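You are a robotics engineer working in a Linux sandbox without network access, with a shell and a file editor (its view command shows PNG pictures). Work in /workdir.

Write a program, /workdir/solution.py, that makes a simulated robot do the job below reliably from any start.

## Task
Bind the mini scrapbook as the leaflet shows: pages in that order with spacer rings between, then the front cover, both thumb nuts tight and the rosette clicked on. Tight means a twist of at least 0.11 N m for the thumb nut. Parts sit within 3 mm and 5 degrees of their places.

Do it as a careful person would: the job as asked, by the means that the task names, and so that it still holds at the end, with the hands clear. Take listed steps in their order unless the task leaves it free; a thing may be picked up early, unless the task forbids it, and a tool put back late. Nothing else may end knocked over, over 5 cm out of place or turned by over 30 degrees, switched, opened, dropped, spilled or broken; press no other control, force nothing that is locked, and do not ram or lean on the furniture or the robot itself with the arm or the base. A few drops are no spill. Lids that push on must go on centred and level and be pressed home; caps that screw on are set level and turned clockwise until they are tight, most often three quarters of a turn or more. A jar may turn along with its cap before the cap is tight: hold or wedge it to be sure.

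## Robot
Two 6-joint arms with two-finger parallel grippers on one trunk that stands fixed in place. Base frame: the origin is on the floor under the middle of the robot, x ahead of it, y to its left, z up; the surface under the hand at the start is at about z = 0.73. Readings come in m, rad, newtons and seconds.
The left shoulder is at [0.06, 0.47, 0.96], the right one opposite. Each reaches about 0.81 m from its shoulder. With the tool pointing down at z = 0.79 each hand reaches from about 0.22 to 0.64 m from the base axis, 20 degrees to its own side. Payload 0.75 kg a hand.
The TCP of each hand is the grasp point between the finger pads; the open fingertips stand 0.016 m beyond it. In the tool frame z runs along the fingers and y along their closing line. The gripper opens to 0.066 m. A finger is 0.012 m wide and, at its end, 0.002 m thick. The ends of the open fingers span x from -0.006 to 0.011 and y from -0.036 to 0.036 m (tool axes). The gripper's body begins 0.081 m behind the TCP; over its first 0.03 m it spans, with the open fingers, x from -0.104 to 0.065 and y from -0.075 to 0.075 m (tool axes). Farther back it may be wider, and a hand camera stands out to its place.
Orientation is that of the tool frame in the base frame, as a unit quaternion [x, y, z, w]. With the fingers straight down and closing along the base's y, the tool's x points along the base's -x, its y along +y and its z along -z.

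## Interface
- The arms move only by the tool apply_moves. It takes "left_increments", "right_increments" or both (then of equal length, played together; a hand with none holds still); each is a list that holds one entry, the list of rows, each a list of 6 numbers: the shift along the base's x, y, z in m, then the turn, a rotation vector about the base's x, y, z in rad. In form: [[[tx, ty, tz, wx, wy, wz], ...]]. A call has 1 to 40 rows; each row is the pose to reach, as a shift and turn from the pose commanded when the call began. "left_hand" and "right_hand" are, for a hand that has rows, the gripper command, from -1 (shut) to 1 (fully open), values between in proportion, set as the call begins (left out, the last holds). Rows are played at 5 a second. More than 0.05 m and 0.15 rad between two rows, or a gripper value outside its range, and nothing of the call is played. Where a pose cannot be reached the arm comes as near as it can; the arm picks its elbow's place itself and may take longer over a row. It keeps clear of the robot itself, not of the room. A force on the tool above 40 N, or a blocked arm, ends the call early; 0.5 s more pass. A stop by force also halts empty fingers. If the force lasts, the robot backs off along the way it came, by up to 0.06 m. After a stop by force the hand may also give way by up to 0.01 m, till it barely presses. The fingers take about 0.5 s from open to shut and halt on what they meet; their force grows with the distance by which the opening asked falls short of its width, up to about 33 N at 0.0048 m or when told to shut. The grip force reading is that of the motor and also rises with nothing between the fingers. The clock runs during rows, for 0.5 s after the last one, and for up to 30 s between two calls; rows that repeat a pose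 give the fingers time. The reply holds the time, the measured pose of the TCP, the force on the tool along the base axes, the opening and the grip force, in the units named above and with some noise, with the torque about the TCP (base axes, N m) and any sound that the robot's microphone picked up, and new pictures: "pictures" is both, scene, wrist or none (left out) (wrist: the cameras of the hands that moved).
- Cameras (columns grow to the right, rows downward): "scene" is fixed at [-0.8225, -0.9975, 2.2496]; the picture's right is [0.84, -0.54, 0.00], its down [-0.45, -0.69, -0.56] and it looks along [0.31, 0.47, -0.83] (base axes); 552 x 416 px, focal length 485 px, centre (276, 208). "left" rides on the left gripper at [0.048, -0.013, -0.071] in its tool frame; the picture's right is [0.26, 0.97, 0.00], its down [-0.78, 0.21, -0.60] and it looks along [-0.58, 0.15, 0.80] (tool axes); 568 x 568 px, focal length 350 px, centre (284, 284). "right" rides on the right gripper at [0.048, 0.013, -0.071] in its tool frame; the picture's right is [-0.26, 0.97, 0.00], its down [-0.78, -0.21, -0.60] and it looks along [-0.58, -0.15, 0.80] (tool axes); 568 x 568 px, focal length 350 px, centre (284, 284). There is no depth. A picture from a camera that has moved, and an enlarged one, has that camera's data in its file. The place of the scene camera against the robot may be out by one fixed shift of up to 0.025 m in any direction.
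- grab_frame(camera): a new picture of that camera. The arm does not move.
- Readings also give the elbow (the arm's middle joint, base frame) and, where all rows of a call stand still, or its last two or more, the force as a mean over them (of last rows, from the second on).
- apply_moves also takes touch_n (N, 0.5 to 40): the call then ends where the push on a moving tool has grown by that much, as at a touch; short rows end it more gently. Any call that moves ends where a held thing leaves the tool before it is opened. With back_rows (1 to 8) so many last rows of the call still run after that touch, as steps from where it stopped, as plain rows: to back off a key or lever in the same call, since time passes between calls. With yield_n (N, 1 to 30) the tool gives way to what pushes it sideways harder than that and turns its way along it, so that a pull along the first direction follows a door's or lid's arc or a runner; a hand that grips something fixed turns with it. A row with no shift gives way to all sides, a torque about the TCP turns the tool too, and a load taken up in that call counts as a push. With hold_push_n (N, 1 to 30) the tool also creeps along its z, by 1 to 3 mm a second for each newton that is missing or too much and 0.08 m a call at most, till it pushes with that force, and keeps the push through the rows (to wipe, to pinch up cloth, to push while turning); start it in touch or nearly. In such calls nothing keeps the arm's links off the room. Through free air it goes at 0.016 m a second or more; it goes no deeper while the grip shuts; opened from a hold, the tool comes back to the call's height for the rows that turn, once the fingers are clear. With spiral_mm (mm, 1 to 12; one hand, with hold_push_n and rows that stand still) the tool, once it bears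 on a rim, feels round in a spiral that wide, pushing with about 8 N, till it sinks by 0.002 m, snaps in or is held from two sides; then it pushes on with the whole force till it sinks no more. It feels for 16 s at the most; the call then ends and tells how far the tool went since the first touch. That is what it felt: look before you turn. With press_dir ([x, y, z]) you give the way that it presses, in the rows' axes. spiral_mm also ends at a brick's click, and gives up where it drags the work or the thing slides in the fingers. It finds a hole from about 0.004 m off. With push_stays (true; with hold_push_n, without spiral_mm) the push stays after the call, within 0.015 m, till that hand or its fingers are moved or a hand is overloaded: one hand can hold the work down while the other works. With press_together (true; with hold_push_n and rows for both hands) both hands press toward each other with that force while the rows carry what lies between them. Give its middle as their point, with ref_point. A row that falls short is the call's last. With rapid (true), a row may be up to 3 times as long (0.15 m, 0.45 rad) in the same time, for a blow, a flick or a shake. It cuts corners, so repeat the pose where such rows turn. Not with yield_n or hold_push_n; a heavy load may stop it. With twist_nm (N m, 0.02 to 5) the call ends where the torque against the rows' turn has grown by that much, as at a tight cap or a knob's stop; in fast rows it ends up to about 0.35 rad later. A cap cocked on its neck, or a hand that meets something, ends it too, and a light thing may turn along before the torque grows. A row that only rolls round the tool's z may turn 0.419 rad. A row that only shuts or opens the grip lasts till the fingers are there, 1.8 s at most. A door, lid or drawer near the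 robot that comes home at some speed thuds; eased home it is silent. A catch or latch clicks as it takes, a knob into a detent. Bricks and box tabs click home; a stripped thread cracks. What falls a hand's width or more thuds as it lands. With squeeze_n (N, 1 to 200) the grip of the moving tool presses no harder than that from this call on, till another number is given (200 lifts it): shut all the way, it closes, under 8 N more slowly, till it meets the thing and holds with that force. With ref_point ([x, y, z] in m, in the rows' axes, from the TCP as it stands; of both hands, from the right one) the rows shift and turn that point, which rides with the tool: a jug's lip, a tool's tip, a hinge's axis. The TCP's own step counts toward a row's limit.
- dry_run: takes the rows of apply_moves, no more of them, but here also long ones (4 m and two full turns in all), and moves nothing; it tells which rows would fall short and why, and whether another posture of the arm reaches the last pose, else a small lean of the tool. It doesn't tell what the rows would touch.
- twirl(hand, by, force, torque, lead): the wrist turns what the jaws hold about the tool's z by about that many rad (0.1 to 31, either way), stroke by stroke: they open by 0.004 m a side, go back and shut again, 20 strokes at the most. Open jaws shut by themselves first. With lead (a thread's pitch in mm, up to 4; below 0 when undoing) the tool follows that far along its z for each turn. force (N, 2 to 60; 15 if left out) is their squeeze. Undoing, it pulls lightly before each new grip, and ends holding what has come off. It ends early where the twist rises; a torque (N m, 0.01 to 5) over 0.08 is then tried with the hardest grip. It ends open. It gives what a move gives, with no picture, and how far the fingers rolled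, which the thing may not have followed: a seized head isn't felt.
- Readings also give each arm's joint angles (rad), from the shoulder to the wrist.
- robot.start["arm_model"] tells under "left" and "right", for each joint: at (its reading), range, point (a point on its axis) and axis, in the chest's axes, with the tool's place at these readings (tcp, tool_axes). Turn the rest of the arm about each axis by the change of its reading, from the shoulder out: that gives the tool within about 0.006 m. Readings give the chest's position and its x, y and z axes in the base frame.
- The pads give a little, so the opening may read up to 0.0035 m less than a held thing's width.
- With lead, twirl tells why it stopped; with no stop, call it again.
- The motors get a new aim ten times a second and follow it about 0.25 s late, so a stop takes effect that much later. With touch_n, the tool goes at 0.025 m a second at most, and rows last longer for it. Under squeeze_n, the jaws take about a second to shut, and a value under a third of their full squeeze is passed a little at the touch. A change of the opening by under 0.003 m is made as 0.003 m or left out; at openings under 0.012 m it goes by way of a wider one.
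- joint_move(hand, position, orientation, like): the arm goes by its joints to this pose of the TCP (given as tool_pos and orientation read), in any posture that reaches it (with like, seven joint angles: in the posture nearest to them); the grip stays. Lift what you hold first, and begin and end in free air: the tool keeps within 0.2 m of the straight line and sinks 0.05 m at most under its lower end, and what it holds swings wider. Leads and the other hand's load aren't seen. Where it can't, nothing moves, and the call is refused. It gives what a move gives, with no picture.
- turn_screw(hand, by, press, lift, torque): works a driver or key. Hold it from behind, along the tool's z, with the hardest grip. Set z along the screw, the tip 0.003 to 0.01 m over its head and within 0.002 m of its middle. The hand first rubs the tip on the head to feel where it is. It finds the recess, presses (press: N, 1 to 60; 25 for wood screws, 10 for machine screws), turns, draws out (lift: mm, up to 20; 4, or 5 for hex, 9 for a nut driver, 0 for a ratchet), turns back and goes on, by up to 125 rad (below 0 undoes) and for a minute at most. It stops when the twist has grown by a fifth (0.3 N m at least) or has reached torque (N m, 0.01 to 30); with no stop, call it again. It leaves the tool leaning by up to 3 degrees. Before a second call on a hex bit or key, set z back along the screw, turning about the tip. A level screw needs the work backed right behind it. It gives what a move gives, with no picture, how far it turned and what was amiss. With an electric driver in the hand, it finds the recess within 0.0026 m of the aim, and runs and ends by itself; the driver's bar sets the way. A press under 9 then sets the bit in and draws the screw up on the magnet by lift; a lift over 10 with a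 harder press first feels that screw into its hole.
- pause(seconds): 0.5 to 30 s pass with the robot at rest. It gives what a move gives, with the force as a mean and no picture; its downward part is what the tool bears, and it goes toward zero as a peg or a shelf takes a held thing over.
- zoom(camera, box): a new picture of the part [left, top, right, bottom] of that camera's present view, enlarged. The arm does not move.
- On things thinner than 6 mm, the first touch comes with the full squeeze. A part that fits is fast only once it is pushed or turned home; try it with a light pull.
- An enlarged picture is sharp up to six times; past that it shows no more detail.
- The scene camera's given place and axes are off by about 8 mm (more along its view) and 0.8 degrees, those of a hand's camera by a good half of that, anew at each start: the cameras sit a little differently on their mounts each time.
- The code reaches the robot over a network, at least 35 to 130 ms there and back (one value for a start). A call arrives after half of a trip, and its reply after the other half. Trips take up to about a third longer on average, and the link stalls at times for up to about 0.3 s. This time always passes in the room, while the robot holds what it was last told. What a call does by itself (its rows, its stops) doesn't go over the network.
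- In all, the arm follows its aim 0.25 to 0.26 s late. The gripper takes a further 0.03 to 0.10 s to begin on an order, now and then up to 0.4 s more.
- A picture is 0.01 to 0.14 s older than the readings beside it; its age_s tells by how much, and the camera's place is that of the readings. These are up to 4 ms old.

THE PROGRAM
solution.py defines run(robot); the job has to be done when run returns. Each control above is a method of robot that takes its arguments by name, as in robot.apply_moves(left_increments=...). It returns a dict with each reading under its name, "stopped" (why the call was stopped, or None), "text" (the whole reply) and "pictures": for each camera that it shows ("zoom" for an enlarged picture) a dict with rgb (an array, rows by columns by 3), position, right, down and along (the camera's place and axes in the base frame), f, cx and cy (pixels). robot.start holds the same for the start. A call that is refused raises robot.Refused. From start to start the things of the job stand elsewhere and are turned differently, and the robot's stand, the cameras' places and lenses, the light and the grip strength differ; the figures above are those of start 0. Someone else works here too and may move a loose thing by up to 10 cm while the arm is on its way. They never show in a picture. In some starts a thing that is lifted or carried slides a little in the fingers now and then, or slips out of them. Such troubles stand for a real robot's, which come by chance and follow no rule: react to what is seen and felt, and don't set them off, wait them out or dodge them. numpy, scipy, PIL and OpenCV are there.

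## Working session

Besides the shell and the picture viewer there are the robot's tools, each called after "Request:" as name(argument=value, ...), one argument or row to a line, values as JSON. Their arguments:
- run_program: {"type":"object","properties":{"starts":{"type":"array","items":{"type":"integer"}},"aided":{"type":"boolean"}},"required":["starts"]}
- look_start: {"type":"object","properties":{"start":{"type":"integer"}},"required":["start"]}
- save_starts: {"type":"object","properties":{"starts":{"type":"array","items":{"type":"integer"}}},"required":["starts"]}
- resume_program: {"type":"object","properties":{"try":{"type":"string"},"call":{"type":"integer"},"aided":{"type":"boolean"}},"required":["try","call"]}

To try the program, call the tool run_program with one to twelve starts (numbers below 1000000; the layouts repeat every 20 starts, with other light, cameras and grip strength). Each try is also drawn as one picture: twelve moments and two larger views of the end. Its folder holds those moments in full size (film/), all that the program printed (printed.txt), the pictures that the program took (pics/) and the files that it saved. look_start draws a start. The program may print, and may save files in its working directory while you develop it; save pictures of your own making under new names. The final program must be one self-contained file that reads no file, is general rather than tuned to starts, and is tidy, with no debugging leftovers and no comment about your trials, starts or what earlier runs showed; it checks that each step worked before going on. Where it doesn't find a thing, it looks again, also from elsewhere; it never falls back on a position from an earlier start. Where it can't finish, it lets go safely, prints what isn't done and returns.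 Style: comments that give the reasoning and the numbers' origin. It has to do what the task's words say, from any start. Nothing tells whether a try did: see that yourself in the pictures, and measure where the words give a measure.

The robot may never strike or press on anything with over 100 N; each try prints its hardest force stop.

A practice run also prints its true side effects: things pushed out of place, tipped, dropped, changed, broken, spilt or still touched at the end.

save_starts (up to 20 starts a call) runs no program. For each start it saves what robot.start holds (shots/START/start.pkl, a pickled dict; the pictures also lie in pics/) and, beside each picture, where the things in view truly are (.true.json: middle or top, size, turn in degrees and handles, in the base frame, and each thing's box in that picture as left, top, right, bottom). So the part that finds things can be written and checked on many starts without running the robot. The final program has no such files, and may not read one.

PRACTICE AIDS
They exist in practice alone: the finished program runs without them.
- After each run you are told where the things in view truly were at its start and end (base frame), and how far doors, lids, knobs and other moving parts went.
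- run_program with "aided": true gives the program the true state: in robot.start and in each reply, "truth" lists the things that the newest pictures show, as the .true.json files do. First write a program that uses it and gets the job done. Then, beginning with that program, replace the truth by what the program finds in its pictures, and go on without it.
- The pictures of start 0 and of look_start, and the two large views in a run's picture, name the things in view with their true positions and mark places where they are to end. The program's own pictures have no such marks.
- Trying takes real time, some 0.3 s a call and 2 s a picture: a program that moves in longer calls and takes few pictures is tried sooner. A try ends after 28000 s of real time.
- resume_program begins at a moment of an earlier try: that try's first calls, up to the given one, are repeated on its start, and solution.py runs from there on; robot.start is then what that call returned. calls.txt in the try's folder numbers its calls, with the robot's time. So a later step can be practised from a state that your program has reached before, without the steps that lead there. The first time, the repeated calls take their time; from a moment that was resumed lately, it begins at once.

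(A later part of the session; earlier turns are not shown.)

```bash
cd /workdir && cat src/c_find.py src/e_job.py src/z_run.py dev/hook.py dev/x6.py dev/x9.py dev/brief.sh dev/ed.py
```

```text
def plan_points(low, high, height, step):
    """A level grid of points; rows run along x and columns along y."""
    xs, ys = (np.arange(a, b, step) for a, b in zip(low, high))
    return np.stack(np.meshgrid(xs, ys, [height], indexing="ij"), -1)[:, :, 0]


def blob_response(mask, size, border, step):
    """1 where the mask fills a box of that size and none of the border round it."""
    inner, outer = (2 * np.round(np.array(box)[::-1] / step / 2).astype(int) + 1
                    for box in (size, np.add(size, 2 * border)))
    within, around = (cv2.boxFilter(mask, -1, tuple(box), normalize=False) for box in (inner, outer))
    return within / inner.prod() - (around - within) / (outer.prod() - inner.prod())


def find_mat(view, camera):
    """The mat's pose in the frame that `camera` is given in, good to about 5 mm.

    Slides the pattern of the stands and the jig over a plan view of the picture.
    """
    step = 0.003
    points = plan_points((0.0, -0.8), (0.9, 0.8), MAT_HEIGHT + 0.008, step)
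    sheets = {colour: blob_response(view.plan(view.mask(colour), camera, points),
                                    (0.058, 0.128), 0.018, step) for colour in SHEET_COLOURS}
    any_sheet = np.max(list(sheets.values()), 0)
    rings = blob_response(view.plan(view.mask("wood"), camera, points), (0.018, 0.018), 0.009, step)
    pattern = ([(any_sheet, stand) for stand in SHEET_STANDS] + [(sheets["teal"], JIG[:2])]
               + [(0.3 * rings, stand) for stand in RING_STANDS])
    best = -np.inf, None
    for yaw in np.radians(np.arange(-20, 21, 2)):
        score = 0
        for response, (x, y) in pattern:
            rows, columns, _ = rot(yaw * EZ) @ (x, y, 0) / step
            score += cv2.warpAffine(response, np.array([[1, 0, -columns], [0, 1, -rows]]),
                                    response.shape[::-1])
        if score.max() > best[0]:
            x, y, _ = points.reshape(-1, 3)[score.argmax()]
            best = score.max(), flat_pose(x, y, MAT_HEIGHT, yaw)
    return best[1]


def sheets_on_stands(view, camera):
    """The places of the sheets that this view shows lying on stands, by their colours."""
    masks = {colour: view.mask(colour) for colour in SHEET_COLOURS}
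    places = {}
    for x, y in SHEET_STANDS:
        points = plan_points((x - 0.025, y - 0.05), (x + 0.025, y + 0.06), 0.01, 0.002)
        shares = {colour: view.plan(mask, camera, points).mean() for colour, mask in masks.items()}
        colour = max(shares, key=shares.get)
        if shares[colour] > 0.2:
            places[colour] = flat_pose(x, y, SHEET_STAND_HEIGHT)
    return places


def likely_places(view, camera, thing):
    """Level poses at which the thing's colour and footprint show, the likeliest first."""
    step, height = thing.width / 20 + 0.5 * MM, thing.boxes[0][:, 2].mean()
    points = plan_points(-MAT_HALF - 0.03, MAT_HALF + 0.03, height, step)
    seen = view.plan(view.mask(thing.colour), camera, points)
    half = step * int((np.abs(thing.boxes[0]).max() + 0.025) / step)
    around = plan_points((-half, -half), (half + step / 2,) * 2, 0.0, step)
    best, turns = np.zeros(seen.shape), np.zeros(seen.shape)
    for turn in thing.turns:
        response = cv2.filter2D(seen, -1, thing.footprint((around @ rot(turn * EZ))[..., :2]))
        turns[response > best] = turn
        best = np.maximum(best, response)
    size = 2 * int(thing.width / step / 2) + 1
    peaks = (best > 0.2) & (best == cv2.dilate(best, np.ones((size, size))))
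    return [flat_pose(*points[peaks][index, :2], 0.0, turns[peaks][index])
            for index in np.argsort(-best[peaks])]


STARTS = sorted(((i, j) for i in range(-2, 3) for j in range(-2, 3)), key=norm)[:21]


def locate(view, camera, thing, others, doubt):
    """Fits a thing near its place, and gives the pose and the share of its edges found.

    The columns of `doubt` are twists in the thing's frame, one deviation each. A wide
    search would latch on to other edges, so narrow ones start out along the first two.
    """
    scale = view.focal / norm(apply(thing.place, thing.boxes[0].mean(0)) - camera[:3, 3])
    last = max(3, scale * thing.roughness)
    first = max(0.8 * scale * norm(doubt[:3, 0]), 1.5 * last)
    reaches = np.geomspace(first, last, 3 + int(np.log(first / last) / 0.5))
    best = -1, thing.place
    for start in STARTS:
        fit = Fit(view, lambda eye: visible_edges([thing], eye, others), inv(camera),
                  adjoint(thing.place) @ doubt, reaches, start)
        support = fit.support * min(fit.count / 16, 1)
        if support > best[0] + 0.03:
            best = support, camera @ fit.pose @ thing.place
        if support > 0.85:
            break
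    return best[::-1]


def doubts(shifts, turns):
    """Independent deviations along and about the three axes, from mm and degrees."""
    return np.diag(np.r_[np.multiply(shifts, MM), np.radians(turns)])


def lying(thing, height, tilt):
    """The doubts about a thing that lies somewhere near a guess."""
    height, tilt = np.multiply((height, tilt), thing.shows_depth)
    return doubts((2.5, 2.5, height), (tilt, tilt, 3))


# ---------------------------------------------------------------------------
# The job
# ---------------------------------------------------------------------------
APPROACH = 0.03     # moves end this far above a goal, since they may be 10 mm off
TIGHT = 0.11        # N m, as the task has it
SINKING = -0.5 * MM * EZ    # how the pads should move for each flat that they turn a nut
SEEN = 0.6          # share of a thing's edges that a fit must find; absent things get 0.25

# The robot's own platform in its base frame, as it shows in the pictures.
PLATFORM = Thing("platform", "wood")
PLATFORM.boxes = [np.array([(-1, -1, 0), (0.19, 1, 0.835)])]

# Where to aim, in mm outward and sideways, at one try after another. A hand that meets
# something is pushed outward, so it begins a little inward.
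TRIES = MM * np.array([(-0.3, 0, 0), (-0.3, 0, 0), (-1.1, 0, 0), (0.6, 0, 0),
                       (-0.3, 0.8, 0), (-0.3, -0.8, 0), (-1.8, 0, 0), (1.3, 0, 0)])


class Unfinished(Exception):
    """A step could not be done."""


class Bench:
    """The two arms, what they know of the kit, and their ways of looking and moving."""

    def __init__(self, robot):
        self.robot = robot
        self.left, self.right = Arm(robot, "left"), Arm(robot, "right")
        self.arms = self.right, self.left
        self.mat, self.back = Mat(), BackCover()
        self.sheets = [Sheet(colour) for colour in SHEET_COLOURS]
        self.rings = [Ring(flat_pose(x, y, RING_STAND_HEIGHT)) for x, y in RING_STANDS]
        self.nuts, self.rosette, self.stud = [Nut(), Nut()], Rosette(), Stud()
        self.undone = [*self.sheets, *self.rings, *self.nuts, self.rosette]

    def things(self, but=None):
        things = (self.mat, self.back, *self.sheets, *self.rings, *self.nuts, self.rosette)
        return [thing for thing in things if thing.place is not None and thing is not but]

    def other(self, arm):
        return self.left if arm is self.right else self.right

    def nearest(self, point):
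        return min(self.arms, key=lambda arm: norm(point - arm.shoulder))

    def room(self, arm, tool, width, but):
        """The least distance from the hand to the platform or any thing but one."""
        points = apply(tool, hand_points(width))
        PLATFORM.place = arm.calibration.base
        return min(thing.distance(points).min() for thing in (PLATFORM, *self.things(but)))

    def over(self, arm, point, azimuth, lean=0.0, slack=0.0):
        """The tool at a point, leaning at least as asked and as far as the reach needs."""
        while lean < MAX_LEAN and not arm.reaches(pose(point, leaning(azimuth, lean)), slack):
            lean += 0.02
        return pose(point, leaning(azimuth, lean))

    def travel(self, arm, goal, height=TRAVEL, **options):
        """Up, across and down, once the other arm is out of the way."""
        if not self.other(arm).parked:
            self.park(self.other(arm))
        return arm.move(*self.arch(arm.aim, goal, height), **options)

    @staticmethod
    def arch(start, goal, height):
        if norm((start - goal)[:3, 3] * (1, 1, 0)) < 0.015:
            height = min(height, max(start[2, 3], goal[2, 3] + 0.015))
        return [raised(end, height - end[2, 3]) for end in (start, goal) if end[2, 3] < height] + [goal]

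    def park(self, arm):
        """Over the arm's own end of the table, well clear of the other's work."""
        goal = arm.calibration.base @ pose((0.33, 0.36 * arm.sign, MAT_HEIGHT + 0.17),
                                           leaning(-0.4 * arm.sign, 0.0))
        for _ in range(3):
            if arm.move(*self.arch(arm.aim, goal, TRAVEL), step=0.045, rest=0):
                break
        arm.parked = True

    def find_kit(self, arm):
        """Looks for the mat from above until the sheets on this side are seen with it."""
        for x, y in ((0.30, 0.2), (0.36, 0.2), (0.26, 0.28), (0.30, 0.12), (0.40, 0.28), (0.24, 0.15)):
            self.travel(arm, pose((x, y * arm.sign, 0.23), leaning(0.0, 0.0)), step=0.045, rest=2)
            arm.grey = None
            view = arm.picture()
            if not arm.calibration.looks:
                fingers = arm.fit_fingers([arm.lens, view])
                if fingers.support < 0.8:
                    continue
                arm.calibration.learn(None, fingers)
            mat = find_mat(view, raised(arm.camera, MAT_HEIGHT))
            places = sheets_on_stands(view, inv(mat) @ raised(arm.camera, MAT_HEIGHT))
            sheets = [sheet for sheet in self.sheets
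                      if sheet.colour in places and places[sheet.colour][1, 3] * arm.sign > 0]
            if len(sheets) >= 2:
                for sheet in sheets:
                    sheet.place = places[sheet.colour]
                arm.calibration.nominal_base = inv(mat)
                fit = arm.fit_mat(view, self.things())
                if fit.support > 0.5:
                    arm.calibration.learn(arm.angles, fit)
                    return
                arm.calibration.nominal_base = pose(-MAT_HEIGHT * EZ)
        raise Unfinished("the kit was not found")

    def survey(self, arm):
        """Learns the arm's errors from the kit, seen from postures like those of the work."""
        for x, y, z, turn, lean in ((-0.04, 0.12, 0.17, 0, 0), (-0.10, 0.22, 0.09, 40, 0),
                                    (-0.10, 0.30, 0.07, 0, 15), (0.05, 0.29, 0.08, -40, 25),
                                    (0.04, 0.20, 0.09, 0, 10), (-0.07, 0.03, 0.10, 0, 0),
                                    (0.01, 0.03, 0.11, -35, 25), (0.01, 0.03, 0.11, 25, 25)):
            point = np.array([x, y * arm.sign, z])
            azimuth = arm.bearing(point) + np.radians(turn) * arm.sign
            self.travel(arm, self.over(arm, point, azimuth, np.radians(lean)), z, step=0.045, rest=2)
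            fit = arm.fit_mat(arm.picture(), self.things())
            if fit.support > 0.5 and fit.count > 60:
                arm.calibration.learn(arm.angles, fit)
        if len(arm.calibration.looks) < 6:
            raise Unfinished(f"the {arm.side} hand's camera does not make out the mat")

    def see(self, arm, view, thing, guess, doubt):
        """Takes up the thing's place if the view shows it near the guess."""
        known, thing.place = thing.place, guess
        place, support = locate(view, arm.camera, thing, self.things(but=thing), doubt)
        trace('see %s %.2f' % (thing.name, support), to_twist(inv(guess) @ place)[:3], tilt_of(place), arm)
        thing.place = place if support > SEEN else known
        return support > SEEN

    def see_posts(self, arm, view):
        """The back cover shifts in the jig's play as things go on."""
        return self.see(arm, view, self.back, pose(JIG), doubts((1.2, 1.2, 0.2), (0.1, 0.1, 0.8)))

    def resting(self, thing, place, eye):
        """Slides a place along the line of sight on to the highest top that would bear it."""
        tops = [(other.place[2, 3] + high[2], other) for other in self.things(but=thing)
                if isinstance(other, Sheet) for _, high in other.boxes]
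        for height, other in sorted(tops, key=lambda top: -top[0]):
            point = place[:3, 3] + (eye - place[:3, 3]) * height / eye[2]
            if other.distance(point) < MM:
                return pose(point, place[:3, :3])
        return place

    def search(self, thing):
        """Looks over the whole mat for a part, beginning where it was last known to be."""
        last = np.array([-0.075, 0, 0]) if thing.place is None else thing.place[:3, 3]
        thing.place = None
        spots = [np.array([x, y, 0.0]) for x in (-0.06, 0.08) for y in (-0.3, -0.15, 0.0, 0.15, 0.3)]
        spots.sort(key=lambda spot: norm(spot - last))
        for turn, spot in product((0, 0.9), [last * (1, 1, 0)] + spots):
            arm = self.nearest(spot) if not turn or abs(spot[1]) > 0.1 else self.other(self.nearest(spot))
            azimuth = arm.bearing(spot) - turn * arm.sign * (abs(spot[1]) > 0.1)
            point = spot + rot(azimuth * EZ) @ (-0.02, 0, 0.16)
            self.travel(arm, self.over(arm, point, azimuth), step=0.045, rest=2, width=OPENING)
            if self.recognise(arm, thing):
                return
        raise Unfinished(f"the {thing.name} is nowhere to be seen")

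    def recognise(self, arm, thing):
        """Tries the patches of the thing's colour in view for its shape, enlarged."""
        twins = [other for other in self.things() if other.name == thing.name]
        guesses = [self.resting(thing, place, arm.camera[:3, 3])
                   for place in likely_places(arm.picture(), arm.camera, thing)]
        guesses = [guess for guess in guesses if not any(
            other.distance(apply(guess, 3 * MM * EZ)) < 5 * MM for other in twins)]
        guesses.sort(key=lambda guess: self.mat.distance(guess[:3, 3]) < 5 * MM)
        for guess in guesses[:5]:
            view = arm.picture(thing.corners(guess))
            for lift in (0, 6 * MM):    # on the mat, or on a stand
                eye = arm.camera[:3, 3]
                lifted = pose((eye - guess[:3, 3]) * lift / eye[2]) @ guess
                if self.see(arm, view, thing, lifted, lying(thing, 2, 3)):
                    if all(other.distance(apply(thing.place, 3 * MM * EZ)) > 3 * MM for other in twins):
                        return True
                    thing.place = None
        return False


    def prepare(self):
        for arm in self.arms:
            arm.take_over()
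        for arm in self.arms:
            self.find_kit(arm)
            self.survey(arm)

    def steps(self):
        """The parts in the leaflet's order, each with its seat."""
        # Of the two ways to share the posts, the one whose longer reach is shorter.
        holes = min((HOLES, HOLES[::-1]), key=lambda holes: max(
            norm(JIG + hole - arm.shoulder) for arm, hole in zip(self.arms, holes)))
        height, rings = SHEET, sorted(self.rings, key=lambda ring: ring.place[0, 3])
        for sheet in self.sheets:
            first = self.nearest(sheet.place[:3, 3]) if sheet.place is not None else self.right
            yield sheet.assign(self.back, height * EZ, POST_TOP)
            height += SHEET
            if not sheet.is_cover:
                for arm in (first, self.other(first)):
                    ring = next(ring for ring in rings if ring.carrier is None
                                and self.nearest(ring.place[:3, 3]) is arm)
                    yield ring.assign(self.back, holes[self.arms.index(arm)] + height * EZ, POST_TOP)
                height += RING
        for nut, hole in zip(self.nuts, HOLES[::-1]):
            yield nut.assign(self.back, hole + height * EZ, POST_TOP)
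        self.stud.place = self.sheets[-1].seat @ pose(STUD)
        yield self.rosette.assign(self.stud, 0 * EZ, STUD_HEIGHT)

    def bind(self):
        """Does the steps in their order, and strikes each off the list once it is checked."""
        self.prepare()
        for part in self.steps():
            {Nut: self.screw, Rosette: self.click}.get(type(part), self.stack)(part)
            self.undone.remove(part)

    def withdraw(self):
        """Lets go of whatever is still held, and takes both hands away from the book."""
        for arm in self.arms:
            if arm.holding and arm.tool[2, 3] > TRAVEL - APPROACH / 2:
                self.put_down(arm)
            if not arm.parked:
                arm.set_width(max(arm.width, min(arm.width + 0.012, OPENING)))
        for arm in sorted(self.arms, key=lambda arm: arm.parked):
            self.park(arm)


def run(robot):
    job = Job(robot)
    try:
        job.bind()
        print("The scrapbook is bound.")
    except (Unfinished, robot.Refused) as reason:
        print(f"Stopped: {reason}. Not done: {', '.join(part.name for part in job.undone)}.")
    job.withdraw()


import pickle, time, sys, types, traceback
np.set_printoptions(precision=1, suppress=True, linewidth=200)
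LOG=open('log.txt','w',buffering=1); NOW=[0.0]; SEENT={}; NP=[0]
def log(*a): print('%6.1f'%NOW[0],*a,file=LOG)
def trace(tag, shift, turn, arm): log('  ',arm.side[0], tag, shift*1000, '%.1f'%np.degrees(turn), *((arm.force,'w %.1f lead %.1f'%(arm.width*1e3,arm.lead*1e3),[(np.round(np.array(t[1])*1e3).astype(int).tolist(),t[3]) for t in truth(arm.reply) if t[0]=='rosette' and getattr(arm.load,'name','')=='rosette']) if tag[:3]!='see' else ''))
def err(arm, goal=None):
    g = arm.aim if goal is None else goal; t = arm.tool
    return np.r_[(t[:3,3]-g[:3,3])*1000, np.degrees(rotvec(t[:3,:3]@g[:3,:3].T))]
def save(job, name):
    r = job.robot; job.robot = job.left.robot = job.right.robot = None
    pickle.dump(job, open(name, 'wb')); job.robot = job.left.robot = job.right.robot = r
def truth(rep):
    T = rep.get('truth') or []; T = T if isinstance(T, list) else T['things']
    return [(t['name'].split()[-1], t['centre'], t.get('yaw'), t.get('tilt')) for t in T if 'centre' in t]
_m = sys.modules['sol'] = types.ModuleType('sol')
for _k, _v in list(globals().items()):
    if isinstance(_v, type) and _v.__module__ == __name__: _v.__module__ = 'sol'; setattr(_m, _k, _v)
def load_job(robot, name):
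    job = pickle.load(open(name, 'rb')); job.robot = job.left.robot = job.right.robot = robot; return job
_learn = Calibration.learn
def learn(self, angles, fit):
    before = None if angles is None else self.tool(angles)
    _learn(self, angles, fit)
    if angles is not None: log('look sup %.2f n %d shift' % (fit.support, fit.count), (self.tool(angles)[:3,3]-before[:3,3])*1000)
Calibration.learn = learn
_read = Arm.read
def read(self, reply):
    _read(self, reply); NOW[0]=reply['time_s']
    for l in reply.get('text','').split('\n'):
        if not l.startswith(('stops so far','time_s','left_','right_','chest')) and 'joints allow' not in l and l.strip() and reply is not self.robot.start: log('TEXT', l[:260])
Arm.read = read
_view = Arm.view
def view(self, picture):
    v=_view(self,picture); NP[0]+=1
    ok,jpg=cv2.imencode('.jpg',v.rgb[...,::-1],[cv2.IMWRITE_JPEG_QUALITY,97])
    pickle.dump(dict(side=self.side,jpg=jpg,f=v.focal,c=v.centre,angles=self.angles,tool=self.tool,cam=self.camera,width=self.width,grey=self.grey,held=getattr(self,'held',None),t=NOW[0]),open('views.pkl','ab'))
    log('PIC',NP[0]-1); return v
Arm.view=view
class Spy:
    def __init__(s,r,limit=3600): s.n=0; s.t0=time.time(); s.limit=limit; s.r=r; s.start=r.start; s.Refused=r.Refused; s.last=[]
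    def __getattr__(s,k):
        f=getattr(s.r,k)
        def g(**kw):
            s.n+=1
            if time.time()-s.t0>s.limit or s.n>4000: log('WATCHDOG'); raise KeyboardInterrupt
            rep=f(**kw)
            if k in('grab_frame','zoom'):
                s.last=T=truth(rep)
                new=[t for t in T if t[0] in('page','ring','cover','nut','rosette','board','leaflet') and (t[0],tuple(t[1]),t[2],t[3]) not in SEENT]
                for t in new: SEENT[t[0],tuple(t[1]),t[2],t[3]]=1
                if new: log('TRUTH',' '.join('%s(%d,%d,%d|%d|%d)'%(t[0],*np.round(np.array(t[1])*1e3),t[2] or 0,t[3] or 0) for t in new))
            return rep
        return g
def wrap(cls,name):
    f=getattr(cls,name)
    def g(self,*a,**k):
        log('>',name,*[getattr(x,'name',getattr(x,'side','')) for x in a]); r=f(self,*a,**k)
        if name=='plan': log('  plan',r[0].side,'lean %.0f'%(180-np.degrees(tilt_of(r[1]))),'at',a[0].place[:3,3]*1e3,'yaw %.0f'%np.degrees(yaw_of(a[0].place)))
        elif name in('thread','seated','tighten','click'): log('<',name,r)
        return r
    setattr(cls,name,g)
for _n in ('plan','pick','thread','put_down','lower','seated','regrip','search','stack','mount','release','screw','tighten','click'):
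    if hasattr(Job,_n): wrap(Job,_n)
_sw=Arm.set_width
def sw(self,w,**k): _sw(self,w,**k); log('  width %.1f -> %.1f force %.1f'%(w*1e3,self.width*1e3,self.reply[self.side+'_grasp_force']))
Arm.set_width=sw

def nuts(rep): return [(*np.round(np.array(t[1])*1e3).astype(int).tolist(),int(t[2]),t[3]) for t in truth(rep) if t[0]=='nut' and t[1][2]>.77]
def trace2(tag,A,centre):
    T=A.tool; m=apply(T,PAD)-centre; c=np.cross(T[:3,1],EZ)
    log(tag,'%.1f %.1f z%.1f'%(m@c*1e3,m@T[:3,1]*1e3,m[2]*1e3),'az %.0f lean %.0f'%(np.degrees(np.arctan2(c[1],c[0])),180-np.degrees(tilt_of(T))),'w %.1f g %.0f'%(A.width*1e3,A.reply[A.side+'_grasp_force']),'tw %.2f'%A.twist,'e',np.round((A.command-A.angles)*1e3).astype(int),nuts(A.reply))
for _n in ('stance',): wrap(Job,_n)

def trace3(push,point,A):
    T=A.tool; J=A.calibration.effects(A.angles,np.zeros(3)); W=np.r_[A.force,A.reply[A.side+'_moment']]
    W=np.r_[A.calibration.base[:3,:3]@W[:3],A.calibration.base[:3,:3]@W[3:]]
    log('press',push,apply(T,point)*1e3,'F',A.force,'e',np.round((A.command-A.angles)*1e3).astype(int),'tau',np.round(J@W,2).tolist(),'w %.1f'%(A.width*1e3),[(np.round(np.array(t[1])*1e3).astype(int).tolist(),t[3]) for t in truth(A.reply) if t[0] in('rosette','cover')])
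for _n in ('run_down',): wrap(Job,_n)
def run(robot):
    robot=Spy(robot,4200); job=Job(robot); k=-1
    try:
        job.prepare(); save(job,'job0.pkl')
        for k,part in enumerate(job.steps()):
            if isinstance(part,Nut): break
            job.stack(part); job.undone.remove(part)
    except Exception: log(traceback.format_exc()); print(traceback.format_exc()[-200:])
    job.withdraw()
    save(job,'job.pkl'); print('parts',k)
    import resource; print('cpu',time.process_time(),'MB',resource.getrusage(0).ru_maxrss//1024,'real',time.time()-robot.t0)
def rose(A): return [(np.round(np.array(t[1])*1e3).astype(int).tolist(),t[3]) for t in truth(A.reply) if t[0] in('rosette','cover')]
def run(robot):
    robot=Spy(robot); job=Job(robot)
    try:
        job.prepare(); save(job,'job0.pkl')
        cover=job.sheets[-1]; job.stack(cover.assign(job.back,SHEET*EZ,POST_TOP)); save(job,'job1.pkl')
        job.stud.place=cover.seat@pose(STUD)
        R=job.rosette.assign(job.stud,0*EZ,STUD_HEIGHT)
        A=job.pick(R); save(job,'job2.pkl')
        for k,off in enumerate((4,2.5,1.5,0,0,0)):
            log('OFFSET',off)
            top=job.seating(A,R.lead_in)
            job.travel(A,raised(top,.022),max(top[2,3]+.035,TRAVEL),step=.04)
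            job.see_load(A); top=job.seating(A,R.lead_in)
            log('stud',job.stud.place[:3,3]*1e3,'held',A.held[:3,3]*1e3)
            top=pose(rot(A.bearing(top[:3,3])*EZ)@(-.3*MM,off*MM,0))@top
            key=apply(A.held,R.key)
            A.descend(top,key,6*MM,.6*MM,1,6*MM)
            job.measure(A,A.picture(R.corners(A.tool@A.held))); log('held',A.held[:3,3]*1e3)
            A.descend(top,key,2.5*MM,.6*MM,1,6*MM)
            A.sink(raised(top,-4*MM),key,6*MM,2*MM)
            job.measure(A,A.picture(R.corners(A.tool@A.held))); log('held',A.held[:3,3]*1e3,rose(A))
            if off==0:
                c=A.press(key,33); log('clicked',c)
                job.measure(A,A.picture(R.corners(A.tool@A.held))); log('held',A.held[:3,3]*1e3,rose(A))
                if c: break
        job.release(A); job.seated(A,R)
    except Exception: log(traceback.format_exc()); print(traceback.format_exc()[-600:])
    try:
        for k,(nut,hole) in enumerate(zip(job.nuts[:1],HOLES[::-1])):
            job.screw(nut.assign(job.back,hole+.0505*EZ,POST_TOP))
    except Exception: log(traceback.format_exc()); print(traceback.format_exc()[-600:])
    for a in job.arms: job.park(a)
#!/bin/sh
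grep -v -e ' desc ' -e PIC -e 'joints allow' -e ' sink ' -e 'look sup' -e '> plan' -e '> pick' -e '> release' -e '> lower' -e '> seated' -e 'TRUTH' "$1" | cut -c1-150
def sub(path, old, new, count=1):
    path='/workdir/src/'+path if '/' not in path else path
    s=open(path).read(); assert s.count(old)==count,(path,old[:60],s.count(old))
    open(path,'w').write(s.replace(old,new))
def between(path, a, b, new):
    path='/workdir/src/'+path if '/' not in path else path
    s=open(path).read(); i=s.index(a); j=s.index(b,i) if b else len(s); open(path,'w').write(s[:i]+new+s[j:])
A,B,C,D,E,F,Z='a_geom.py b_vision.py c_find.py d_arm.py e_job.py f_work.py z_run.py'.split()
```

```bash
cd /workdir && ls runs | grep 030 && for s in 9 10; do echo == $s; awk '/> stack pink/,/> stack spacer/' runs/030_start$s/log.txt | head -120 | cut -c1-170; done
```

```text
030_start10
030_start15
030_start16
030_start18
030_start19
030_start2
030_start3
030_start4
030_start5
030_start6
030_start7
030_start9
== 9
  54.2 > stack pink page
  54.2 > pick pink page
  54.2 > plan pink page
  54.2   plan right lean 25 at [   0. -200.    7.] yaw 0
  60.8 PIC 20
  60.8    r see pink page 1.00 [-0.1  0.2  0.1] 0.3
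  60.8    r desc [ 1.  -0.3 35. ] 0.4 [-0.7  0.9  3.4] w 66.1 lead -2.7 []
  62.2    r desc [ 1.9 -0.7 24. ] 0.4 [2.  0.9 3.1] w 66.1 lead -1.7 []
  63.6    r desc [ 1.7  0.  12.2] 0.2 [ 2.5 -0.1  4. ] w 66.1 lead -1.5 []
  64.5    r desc [-0.3  0.2  7.8] 0.4 [2.4 1.7 4. ] w 66.1 lead -1.9 []
  65.5    r desc [-1.2  0.1  1.5] 0.4 [0.6 0.7 3.5] w 66.1 lead -3.1 []
  66.3    r desc [-1.5 -0.2  0.3] 0.3 [-2.1 -1.7  3.6] w 66.1 lead -3.1 []
  68.0   width 0.0 -> 57.4 force 17.4
  68.0 TRUTH page(482,-269,760|-89|0)
  68.0 PIC 21
  68.0    r see pink page 0.95 [ 0.5  0.4 -0.1] 0.2
  69.4 > thread right
  71.9 TRUTH page(528,-77,838|-90|0)
  71.9 PIC 22
  71.9    r see pink page 0.86 [ 0.1  0.1 -0.4] 0.2
  71.9    r see back cover 0.00 [-0. -0.  0.] 0.0
  71.9    r desc [-0.  -1.9 25.3] 0.3 [-15.6 -12.    0.4] w 57.4 lead -9.5 []
  72.8    r desc [ 2.3  0.7 26. ] 0.0 [3.  1.9 2.8] w 57.4 lead -6.9 []
  73.6    r desc [ 1.5  0.2 22.2] 0.0 [-5.7 -4.4  2.1] w 57.4 lead -7.4 []
  74.3    r desc [ 0.1  0.1 18.9] -0.0 [-9.4 -7.4  1.5] w 57.4 lead -7.6 []
  75.3    r desc [ 0.5  0.9 15.6] -0.1 [2.8 2.  3.1] w 57.4 lead -4.9 []
  76.3    r desc [-0.2  0.3  9.4] -0.2 [3.  1.1 3.7] w 57.4 lead -5.2 []
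  77.3    r desc [-1.3 -0.1  3.1] -0.1 [-0.8 -1.   3.3] w 57.4 lead -6.6 []
  77.3    r sink 0.0 [-1.3 -0.1  8.1] -0.1 [-0.8 -1.   3.3] w 57.4 lead -6.6 []
  78.2    r sink 0.2 [-1.3  0.1  4.3] -0.2 [-2.6 -0.8  2.9] w 57.4 lead -6.4 []
  79.0    r sink 2.2 [-0.5  0.8  3.1] -0.1 [-0.5 -1.2  3.2] w 57.4 lead -4.4 []
  79.8    r sink 1.4 [-1.   0.3  0.2] -0.0 [2.9 1.2 3.6] w 57.4 lead -4.9 []
  79.8 TRUTH page(526,-75,808|-90|1)
  79.8 PIC 23
  79.8    r see pink page 0.88 [-0.  -0.1  0.1] 0.8
  79.8    r see back cover 0.67 [-0.4 -0.   0. ] 0.0
  79.8    r in [-0.6  0.1 -4.7] 0.0 [2.9 1.2 3.6] w 57.4 lead -4.9 []
  79.8 < thread True
  79.8 > lower right
  79.8    r sink 0.0 [-0.6  0.1 37.8] -0.4 [2.9 1.2 3.6] w 57.4 lead -4.9 []
  81.5    r sink 0.2 [-0.7  0.5 26. ] -0.3 [3.9 1.8 3.7] w 57.4 lead -4.7 []
  82.8    r sink 0.0 [-0.8  0.3 13.7] -0.4 [ 0.5 -0.1  3.8] w 57.4 lead -5.0 []
  84.0    r sink 0.0 [-1.1  0.5  3. ] -0.5 [-10.1  -7.9   4.6] w 57.4 lead -5.4 []
  84.8    r sink 0.0 [-1.4  0.3  0.3] -0.4 [-9.6 -5.8  4.2] w 57.4 lead -5.9 []
  84.8    r desc [-1.8  0.3 11.6] -0.4 [-9.6 -5.8  4.2] w 57.4 lead -5.9 []
  85.5    r desc [-0.3  0.9  9. ] -0.4 [-7.  -5.6  3.4] w 57.4 lead -5.9 []
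  86.5    r desc [-0.5  0.7  4.3] -0.3 [0.6 1.9 2.8] w 57.4 lead -5.6 []
  87.3    r desc [-0.4  0.3  3. ] -0.1 [-7.9 -4.4  4.8] w 57.4 lead -5.2 []
  88.0    r desc [-0.2  0.4  2.5] -0.1 [3.8 2.7 4.4] w 57.4 lead -3.5 []
  88.8    r desc [-0.5  0.6  2.3] -0.2 [-1.4 -0.8  7.6] w 57.4 lead -2.0 []
  89.6    r desc [-0.3  0.5  1.8] -0.3 [4.3 1.6 5.9] w 57.4 lead -0.9 []
  90.3    r desc [-0.2  0.5  1.3] -0.3 [-0.5 -0.5  7.3] w 57.4 lead -0.0 []
  91.1    r desc [-0.1  0.7  0.7] -0.3 [-2.9 -2.4  8.5] w 57.4 lead 0.6 []
  91.1 > release right
  92.2   width 66.0 -> 66.1 force 0.1
  92.2 > seated right pink page 
  95.6 TRUTH page(528,-75,758|-90|6) cover(528,-75,778|-89|0)
  95.6 PIC 24
  95.6    r see pink page 0.92 [-0.7  1.   2.6] 5.9
  95.6    r see back cover 0.66 [-0.1  0.2  0. ] 0.1
  95.6 < seated False
  95.6 > regrip right pink page 
  97.8    r desc [ 1.6  0.  40.2] 0.1 [2.2 1.1 3.1] w 66.1 lead -2.9 []
  98.8    r desc [-0.2 -0.3 34.3] 0.1 [4.1 2.9 3. ] w 66.1 lead -4.9 []
 100.0    r desc [-1.4 -0.8 23.2] 0.2 [-10.5  -6.5   2.9] w 66.1 lead -8.0 []
 101.2    r desc [-0.6 -0.5 17.2] 0.4 [-5.  -3.3  3.6] w 66.1 lead -5.9 []
 102.4    r desc [-1.  -0.5  9.4] -0.1 [4.4 2.7 3.3] w 66.1 lead -5.7 []
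 103.2    r desc [-1.8 -1.4  5.1] -0.1 [-7.6 -6.1  4.1] w 66.1 lead -6.9 []
 104.0    r desc [0.4 0.9 5.2] -0.0 [0.9 1.2 3.9] w 66.1 lead -5.2 []
 104.7    r desc [-0.9  0.   0.1] -0.1 [-10.2  -7.3   4.1] w 66.1 lead -8.3 []
 105.5    r desc [-0.9  0.1  0. ] -0.1 [-9.4 -7.9  3.1] w 66.1 lead -8.4 []
 106.3    r desc [-0.5  0.1 -0.8] -0.1 [-8.8 -6.8  3.1] w 66.1 lead -9.2 []
 107.6   width 0.0 -> 57.4 force 19.5
 107.6 > release right
 108.8   width 66.0 -> 66.1 force 0.0
 108.8 > seated right pink page 
 112.1 TRUTH page(528,-75,755|-90|0)
 112.1 PIC 25
 112.1    r see pink page 0.87 [-0.2  0.2 -0.5] 0.2
 112.1    r see back cover 0.65 [ 0.3 -0.2  0.1] 0.1
 112.1 < seated True
 112.1 > stack spacer ring
== 10
  56.3 > stack pink page
  56.3 > pick pink page
  56.3 > plan pink page
  56.3   plan right lean 16 at [   0. -200.    7.] yaw 0
  63.3 PIC 20
  63.3    r see pink page 1.00 [-0.   0.1  0.1] 0.3
  63.3    r desc [ 0.4 -2.  35. ] -0.2 [1.9 1.  4.4] w 66.0 lead -1.7 []
  64.5    r desc [-1.8  0.2 28.8] 0.3 [-1.9 -0.3  3.2] w 66.0 lead -2.4 []
  65.9    r desc [-0.7  0.6 17.4] 0.1 [-0.8 -0.5  3.7] w 66.0 lead -1.9 []
  67.1    r desc [-0.5  0.7  4.8] 0.0 [-1.8 -0.6  4.1] w 66.0 lead -2.6 []
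  68.0    r desc [0.  0.8 2. ] 0.2 [1.  0.2 4.9] w 66.0 lead -2.4 []
  68.8    r desc [-0.2  0.7  0.9] 0.2 [-0.1 -0.1  4.8] w 66.0 lead -2.3 []
  70.5   width 0.0 -> 57.1 force 19.2
  70.5 TRUTH page(433,-269,760|-90|0)
  70.5 PIC 21
  70.5    r see pink page 1.00 [ 0.   0.2 -0.1] 0.1
  72.0 > thread right
  74.5 TRUTH page(476,-79,838|-90|0)
  74.5 PIC 22
  74.5    r see pink page 0.84 [ 0.1  0.  -0.1] 0.5
  74.5    r see back cover 0.00 [ 0. -0. -0.] 0.0
  74.5    r desc [-1.7 -4.7 24.5] 0.0 [-11.9 -11.6   1.4] w 57.1 lead -9.7 []
  75.8    r desc [ 0.5 -0.8 22.9] -0.1 [-12.  -11.9   0.5] w 57.1 lead -9.7 []
  76.9    r desc [ 1.5  0.9 18.4] -0.3 [-6.8 -6.6  1.7] w 57.1 lead -8.3 []
  77.9    r desc [ 2.4  1.9 12.4] -0.3 [-4.2 -4.8  2.4] w 57.1 lead -8.3 []
  78.7    r desc [ 1.2  2.6 10.9] 0.1 [-1.1 -1.5  2.2] w 57.1 lead -6.8 []
  79.6    r desc [0.4 1.5 7.4] 0.1 [2.8 3.1 3.5] w 57.1 lead -6.7 []
  80.4    r desc [-1.1 -0.   2.6] 0.1 [-12.5 -12.5   0.6] w 57.1 lead -9.3 []
  81.2    r desc [-0.9 -0.2  2.5] 0.1 [-9.2 -7.9  1.8] w 57.1 lead -9.4 []
  82.1    r desc [-0.4  0.1  2.4] 0.0 [-3.1 -2.7  1.2] w 57.1 lead -9.6 []
  82.1    r sink 0.0 [-0.4  0.1  7.4] 0.0 [-3.1 -2.7  1.2] w 57.1 lead -9.6 []
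  83.2    r sink 3.2 [1.2 0.2 6.6] -0.3 [-1.8 -3.1  2.3] w 57.1 lead -6.3 []
  84.2    r sink 4.4 [1.7 0.6 4.1] -0.3 [ 0.6 -0.3  3. ] w 57.1 lead -4.9 []
  85.0    r sink 7.0 [1.6 1.7 4. ] -0.1 [1.5 0.2 5.1] w 57.1 lead -2.0 []
  85.0 TRUTH page(479,-73,811|-90|1) cover(478,-74,779|-90|1)
  85.0 PIC 23
  85.0    r see pink page 0.88 [-0. -0.  0.] 0.7
  85.0    r see back cover 0.00 [-0. -0. -0.] 0.0
  85.0    r in [ 1.4  1.5 -0.9] 0.0 [1.5 0.2 5.1] w 57.1 lead -2.0 []
  86.9 TRUTH page(478,-75,842|-90|1)
  86.9 PIC 24
  86.9    r see pink page 0.88 [ 0.  0. -0.] 0.2
  86.9    r see back cover 0.00 [ 0. -0.  0.] 0.0
  86.9    r desc [ 1.  -0.4 29.9] -0.2 [2.6 2.2 2.9] w 57.1 lead -4.4 []
  88.1    r desc [ 1.5 -0.3 24.1] -0.2 [3.3 2.1 3.7] w 57.1 lead -4.2 []
  89.1    r desc [ 1.  -0.8 20.7] -0.2 [3.  1.9 3.6] w 57.1 lead -4.6 []
  89.9    r desc [-0.5  0.  17.7] 0.1 [ 0.6 -0.8  3.8] w 57.1 lead -4.9 []
  91.0    r desc [ 0.2  0.6 11.7] 0.2 [2.4 1.5 4. ] w 57.1 lead -4.9 []
  92.0    r desc [-0.9 -0.3  4.7] 0.2 [-0.3 -0.6  3. ] w 57.1 lead -5.8 []
  92.8    r desc [-1.  -0.4  3.1] 0.2 [0.8 0.1 3.9] w 57.1 lead -5.9 []
  93.7    r desc [-1.2 -0.5  2.9] 0.2 [0.9 0.1 2.5] w 57.1 lead -5.9 []
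  94.5    r desc [-1.4 -0.7 -0.7] 0.3 [-12.8 -11.    0.9] w 57.1 lead -9.4 []
  94.5    r sink 0.0 [-1.4 -0.7  4.3] 0.3 [-12.8 -11.    0.9] w 57.1 lead -9.4 []
  95.3    r sink 2.8 [-1.  -0.3  3.8] 0.2 [-4.6 -4.2  2.6] w 57.1 lead -6.6 []
  96.1    r sink 1.5 [-1.  -0.4 -0. ] 0.2 [-7.5 -6.2  1.8] w 57.1 lead -7.6 []
  96.1 TRUTH page(477,-75,808|-90|0)
  96.1 PIC 25
  96.1    r see pink page 0.86 [-0.   0.2  0. ] 0.2
  96.1    r see back cover 0.88 [-0.2  0.1  0. ] 0.0
  96.1    r in [-0.9 -0.5 -5.1] 0.0 [-7.5 -6.2  1.8] w 57.1 lead -7.6 []
  96.1 < thread True
  96.1 > lower right
  96.1    r sink 0.0 [-0.9 -0.5 37.4] 0.1 [-7.5 -6.2  1.8] w 57.1 lead -7.6 []
  97.7    r sink 2.4 [ 0.4  0.5 27.9] 0.1 [ 0.9 -0.4  3.5] w 57.1 lead -5.2 []
  99.2    r sink 1.0 [ 0.4  0.1 14.7] 0.0 [-0.3 -0.3  2.3] w 57.1 lead -6.4 []
 100.4    r sink 2.2 [0.8 0.5 5. ] -0.0 [3.3 2.  2.8] w 57.1 lead -5.1 []
 101.2    r sink 2.3 [1.  0.5 1.6] -0.0 [1.6 1.8 2.9] w 57.1 lead -4.8 []
 102.0    r sink 2.5 [0.9 0.6 0.5] -0.0 [2.5 2.  2.6] w 57.1 lead -4.4 []
 102.0    r desc [ 0.8  0.6 12.3] -0.0 [2.5 2.  2.6] w 57.1 lead -4.4 []
 102.8    r desc [ 0.4 -0.1  9.7] 0.0 [2.7 2.9 2.4] w 57.1 lead -4.3 []
 103.8    r desc [-0.7 -0.8  3.3] -0.0 [-6.  -4.6  4.6] w 57.1 lead -5.8 []
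 104.9    r desc [-0.2  0.1  3.6] -0.0 [-9.2 -9.5  6.9] w 57.1 lead -3.1 []
 105.8    r desc [-0.1  0.1  3.6] -0.0 [-7.7 -7.9  8.1] w 57.1 lead -0.7 []
 106.6    r desc [0.  0.3 1.7] -0.1 [-9.9 -9.3  8.9] w 57.1 lead 0.0 []
 107.4    r desc [-0.2  0.1  0.7] -0.1 [-10.7 -10.3  10.3] w 57.1 lead 0.2 []
 107.4 > release right
 108.7   width 66.0 -> 66.0 force 0.0
 108.7 > seated right pink page 
 112.1 TRUTH page(478,-75,758|-90|6)
 112.1 PIC 26
 112.1    r see pink page 0.93 [-0.9 -0.2  2.3] 6.1
 112.1    r see back cover 0.88 [-0.3 -0.3 -0.1] 0.0
 112.1 < seated False
 112.1 > regrip right pink page 
 113.9    r desc [ 2.5 -1.3 37.6] -0.2 [1.9 1.2 3.7] w 66.0 lead -4.7 []
 115.0    r desc [-0.5 -1.7 30.5] 0.1 [-12.9 -12.4   2.1] w 66.0 lead -8.1 []
 116.0    r desc [ 0.5  0.2 29.1] 0.1 [-2.  -2.5  3.2] w 66.0 lead -5.6 []
 117.2    r desc [ 0.2  0.2 20.4] -0.0 [-1.6 -2.6  2.4] w 66.0 lead -6.3 []
 118.5    r desc [ 0.5  1.1 14.2] -0.1 [3.5 2.6 3.6] w 66.0 lead -4.5 []
 119.7    r desc [0.4 1.  5.9] -0.1 [4.  2.5 2.7] w 66.0 lead -4.6 []
 120.5    r desc [-0.7  0.2  3.5] -0.1 [3.7 2.6 3.3] w 66.0 lead -4.8 []
 121.3    r desc [-0.8  0.3  1.3] -0.1 [2.2 2.1 2.6] w 66.0 lead -4.5 []
 122.3    r desc [-1.8 -0.5 -2.1] 0.1 [-7.2 -5.3  1.8] w 66.0 lead -7.6 []
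 123.8   width 0.0 -> 57.2 force 18.8
 123.8 > release right
 125.0   width 66.0 -> 66.0 force 0.1
 125.0 > seated right pink page 
 128.3 PIC 27
 128.3    r see pink page 0.92 [-0.7  0.1  2.3] 5.9
 128.3    r see back cover 0.89 [-0.  -0.5 -0.1] 0.0
 128.3 < seated False
 128.3 > regrip right pink page 
 130.3    r desc [ 2.3 -0.1 35.3] 0.0 [-1.2 -1.4  3.6] w 66.0 lead -7.1 []
 131.3    r desc [-0.2 -0.8 29.9] -0.1 [5.2 3.4 2.3] w 66.0 lead -8.4 []
 132.7    r desc [-0.  -0.5 24.7] 0.0 [-5.5 -4.1  2.5] w 66.0 lead -5.6 []
 134.0    r desc [-2.2 -2.  14.5] -0.0 [-8.2 -7.8  2.6] w 66.0 lead -8.1 []
 135.0    r desc [-1.1 -0.2 12.3] -0.1 [-4.  -3.6  3. ] w 66.0 lead -6.2 []
 136.0    r desc [0.1 0.3 8.7] -0.0 [ 0.  -0.8  2.9] w 66.0 lead -5.8 []
 137.1    r desc [-0.   0.3  2.7] -0.0 [-0.2 -1.3  3.3] w 66.0 lead -5.7 []
 137.9    r desc [-0.2  0.   0.2] -0.0 [-3.3 -2.9  4. ] w 66.0 lead -6.3 []
 139.3   width 0.0 -> 56.8 force 18.4
 139.3 > release right
 140.5   width 66.0 -> 66.0 force 0.1
 140.5 > seated right pink page 
 143.9 PIC 28
 143.9    r see pink page 0.96 [-0.9  0.3  2.7] 6.0
 143.9    r see back cover 0.86 [ 0.6 -0.1  0. ] 0.0
 143.9 < seated False
 143.9 > regrip right pink page 
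 145.7    r desc [-1.5 -3.6 32.9] -0.2 [-8.7 -8.9  2.2] w 66.0 lead -9.6 []
```

```bash
cd /workdir && sh dev/brief.sh runs/030_start9/log.txt | awk '$1>430' | grep -v -e 'see back' -e 'width' | head -190 | cut -c1-130
```

```text
 432.3    l see spacer ring 0.94 [0. 0. 0.] 0.4
 432.3    l in [ 0.1 -0.8 -5.5] 0.0 [-0.7  1.   4. ] w 13.7 lead -6.2 []
 432.3 < thread True
 437.2    l see spacer ring 0.95 [-0.1 -0.1  0.6] 0.1
 437.2 < seated True
 437.2 > stack blue page
 437.2   plan left lean 38 at [-100.  190.    7.] yaw 0
 440.0    l see blue page 0.98 [ 0.3 -0.5 -0.3] 0.2
 448.5    l see blue page 0.99 [-0.7 -0.8  0.2] 0.2
 450.0 > thread left
 452.6 TEXT stopped in row 5 (left hand): the held thing left the tool; the commanded pose is now the measured one
 453.4 < thread False
 454.7   plan left lean 38 at [-99.7 189.5   6.7] yaw 0
 456.4    l see blue page 0.68 [-1.   3.9 -0.3] 0.1
 456.4   plan left lean 38 at [-100.6  193.4    6.4] yaw 2
 458.3    l see blue page 0.68 [-0.1 -0.1  0.3] 0.2
 466.5    l see blue page 0.67 [ 0.4 -1.1  0.7] 0.7
 468.4 > thread left
 471.2    l see blue page 0.67 [-0.1 -0.1 -0.1] 0.2
 478.7    l see blue page 0.67 [-0.   0.1 -0. ] 0.3
 478.7    l in [-0.7 -0.6 -0.3] 0.0 [-5.6  4.7  6.5] w 57.0 lead -3.6 []
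 481.0    l see blue page 0.67 [ 0.  -0.1 -0. ] 0.3
 489.4    l see blue page 0.66 [0. 0. 0.] 1.0
 489.4    l in [ 0.9 -1.8 -0.3] 0.0 [1.3 1.5 8.3] w 57.0 lead 1.7 []
 491.8    l see blue page 0.69 [-0.  -0.1 -0.1] 0.3
 503.0    l see blue page 0.67 [-0.   0.1 -0. ] 0.3
 503.0    l in [-0.  -0.5 -0.4] 0.0 [-15.8  12.    5.4] w 57.0 lead -6.5 []
 505.3    l see blue page 0.69 [ 0.  -0.1  0. ] 0.4
 513.6    l see blue page 0.67 [-0.  0. -0.] 0.7
 513.6    l in [ 0.3 -0.7 -0.3] 0.0 [-17.8  12.6   5.8] w 57.0 lead -5.6 []
 516.0    l see blue page 0.69 [ 0. -0. -0.] 0.4
 524.6    l see blue page 0.69 [-0.   0.1 -0. ] 0.3
 524.6    l in [ 0.3 -0.4 -0.7] 0.0 [-14.2  12.3   8.6] w 57.0 lead -0.2 []
 526.9    l see blue page 0.66 [ 0.  -0.1  0. ] 0.4
 535.2    l see blue page 0.67 [-0.   0.1 -0. ] 0.5
 535.2    l in [ 0.1 -1.  -0.7] 0.0 [2.6 0.2 6.1] w 57.0 lead -2.8 []
 537.4    l see blue page 0.67 [ 0. -0. -0.] 0.8
 544.5    l see blue page 0.67 [ 0.  0. -0.] 0.5
 544.5    l in [-0.5  1.8  0.1] 0.0 [-10.    7.3   1.7] w 57.0 lead -13.5 []
 546.9    l see blue page 0.66 [ 0.  -0.1  0. ] 0.5
 553.9    l see blue page 0.65 [-0.1 -0.2 -0.1] 0.8
 553.9    l in [ 1.1 -0.3 -0.6] 0.0 [-4.5  4.7  6.8] w 57.0 lead -4.3 []
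 553.9 < thread False
 553.9 > put_down left
 564.8   plan left lean 39 at [-100.7  193.2    6.7] yaw 2
 566.3    l see blue page 0.68 [-2.7 -1.5 -0.2] 0.5
 574.4    l see blue page 0.64 [-0.4 -1.   0.1] 0.3
 576.3 > thread left
 579.1    l see blue page 0.67 [-0.1 -0.7  0.1] 0.2
 587.2    l see blue page 0.66 [-0.   0.1 -0. ] 0.7
 587.2    l in [-0.4 -1.2  0.2] 0.0 [ 4.2 -1.   5.9] w 57.0 lead -3.3 []
 589.6    l see blue page 0.65 [ 0.  -0.1 -0. ] 0.3
 598.1    l see blue page 0.67 [-0.   0.1 -0. ] 0.7
 598.1    l in [ 0.6 -0.5 -0. ] 0.0 [ 3.6 -2.3  4.3] w 57.0 lead -4.0 []
 600.4    l see blue page 0.64 [-0.  -0.4 -0. ] 0.7
 609.4    l see blue page 0.65 [-0.  -0.  -0.1] 1.0
 609.4    l in [ 0.5  1.2 -0.3] 0.0 [-12.    9.6   4.2] w 57.0 lead -6.3 []
 611.8    l see blue page 0.65 [ 0.  -0.1  0. ] 0.3
 620.4    l see blue page 0.67 [ 0.3  0.5 -1.4] 1.6
 620.4    l in [ 1.6 -0.7 -0.2] 0.0 [-0.6  1.7  6.7] w 57.0 lead -1.2 []
 622.8    l see blue page 0.85 [-0.1  9.4 -0.1] 1.1
 624.6    l see blue page 0.93 [0.1 0.5 0.1] 0.2
 631.7    l see blue page 0.93 [ 0.   0.3 -0. ] 0.6
 631.7    l in [-1.   0.2 -1.4] 0.0 [-5.3  5.6  4. ] w 57.0 lead -5.1 []
 633.6    l see blue page 0.93 [ 0.  -0.2  0. ] 0.3
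 643.0    l see blue page 0.90 [ 0.   0.1 -0. ] 1.3
 643.0    l in [-0.8  0.5 -6.3] 0.0 [-19.4  13.    2.7] w 57.0 lead -9.3 []
 643.0 < thread True
 653.6    l see blue page 0.91 [-1.  -0.4 -0.6] 0.1
 653.6 < seated True
 653.6 > stack spacer ring
 653.6   plan left lean 24 at [ 50. 320.   6.] yaw -25
 658.0    l see spacer ring 0.97 [-0.1 -0.1  0.1] 0.1
 664.2    l see spacer ring 0.86 [ 0.  -0.1 -0. ] 0.2
 665.7 > thread left
 668.4    l see spacer ring 0.87 [ 0. -0.  0.] 0.4
 677.0    l see spacer ring 0.78 [ 0.  0. -0.] 0.8
 677.0    l in [ 0.1  0.2 -6.1] 0.0 [ 2.2 -3.   3.4] w 12.9 lead -4.8 []
 677.0 < thread True
 682.3    l see spacer ring 0.88 [-1.5  0.3  0.7] 0.4
 682.3 < seated True
 682.3 > stack spacer ring
 682.3   plan right lean 25 at [  50. -320.    6.] yaw -5
 688.3    r see spacer ring 0.89 [0.4 0.3 0. ] 0.2
 694.3 TEXT stopped in row 1 (right hand): the force on the tool passed its limit at 40 N (the readings are from after the stop); 
 695.6    r see spacer ring 0.15 [ 0.6 -0.   0. ] 0.7
 697.4 > thread right
 700.8    r see spacer ring 0.75 [0.  0.2 0.5] 0.1
 709.2 TEXT stopped in row 1 (right hand): the held thing left the tool; the commanded pose is now the measured one
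 710.0    r see spacer ring 0.41 [0.1 0.4 0.9] 3.9
 710.0    r in [-1.2 -1.9 -4.7] 0.0 [4.3 3.8 2. ] w 12.9 lead -12.9 []
 710.0 < thread True
 719.0    r see spacer ring 0.91 [-0.1  0.1  0.4] 0.3
 719.0 < seated True
 719.0 > stack purple page
 719.0 > search purple page
 721.5    r see purple page 0.89 [ 0.7 -0.6  1.2] 2.6
 721.5   plan right lean 25 at [ 103.3 -202.     1.2] yaw -0
 724.7    r see purple page 0.98 [-3.2  2.3  4.5] 0.5
 724.7   plan right lean 25 at [ 100.3 -199.7    5.9] yaw 0
 726.5    r see purple page 1.00 [-0.4  0.4  0.7] 0.2
 733.9    r see purple page 0.89 [ 0.2 -0.4 -0.1] 0.3
 735.4 > thread right
 738.0    r see purple page 0.93 [ 0.1 -0.  -0.3] 0.6
 748.0    r see purple page 0.96 [-0.   0.4  0.1] 0.5
 748.0    r in [-1.5 -0.5 -7. ] 0.0 [-9.1 -7.5  3.7] w 57.0 lead -6.0 []
 748.0 < thread True
 755.7    r see purple page 0.94 [-0.7 -0.2 -0.1] 0.4
 755.7 < seated True
 755.7 > stack spacer ring
 755.7   plan right lean 25 at [ 100. -320.    6.] yaw 9
 760.9    r see spacer ring 0.98 [0.  0.2 0.3] 0.1
 769.5    r see spacer ring 0.37 [0.7 0.1 0. ] 0.1
 771.2 > thread right
 774.6    r see spacer ring 0.55 [0.  0.4 0.7] 0.2
 784.0    r see spacer ring 0.81 [0.  0.4 0.7] 0.7
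 784.0    r in [-0.9  0.  -4.4] 0.0 [ 0.  -1.2  3.1] w 13.7 lead -6.6 []
 784.0 < thread True
 790.6    r see spacer ring 0.91 [-0.1  0.4 -0. ] 0.2
 790.6 < seated True
 790.6 > stack spacer ring
 790.6   plan left lean 24 at [100. 320.   6.] yaw -23
 797.2    l see spacer ring 0.97 [-0.  -0.4  0.2] 0.1
 803.5    l see spacer ring 0.57 [ 0.1 -0.1  0. ] 0.2
 805.3 > thread left
 808.2    l see spacer ring 1.00 [ 0.  -0.2  0.1] 0.2
 816.0    l see spacer ring 1.00 [-0. -0. -0.] 0.7
 816.0    l in [-0.4  0.8 -2.4] 0.0 [ 3.7 -4.   3.7] w 12.9 lead -9.8 []
 817.8    l see spacer ring 1.00 [ 0. -0.  0.] 0.3
 826.2    l see spacer ring 0.87 [ 0. -0.  0.] 0.9
 826.2    l in [-0.4 -0.1 -0.5] 0.0 [ 2.3 -1.1  5.9] w 12.9 lead -12.7 []
 828.0    l see spacer ring 0.87 [0. 0. 0.] 0.9
 834.9    l see spacer ring 0.87 [-0.  0. -0.] 1.0
 834.9    l in [-0.1  0.4 -6.3] 0.0 [ 2.  -2.7  4.3] w 12.9 lead -11.1 []
 834.9 < thread True
 838.9    l see spacer ring 0.86 [ 0.   0.2 -0. ] 0.4
 838.9 < seated True
 838.9 > stack front cover
 838.9   plan left lean 39 at [  0. 190.   7.] yaw 0
 841.7    l see front cover 0.95 [ 0.2 -0.6 -0.4] 0.2
 848.6    l see front cover 0.92 [ 0.7 -1.   0.1] 0.3
 850.1 > thread left
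 852.5    l see front cover 0.87 [-0.  -0.2  0.1] 0.7
 859.4    l see front cover 0.84 [-0.   0.4  0. ] 1.3
 859.4    l in [-0.5 -0.1 -6.9] 0.0 [-5.1  4.5  3.2] w 57.8 lead -15.4 []
 859.4 < thread True
 866.0    l see front cover 0.87 [-0.5  0.  -1.1] 0.3
 866.0 < seated True
```

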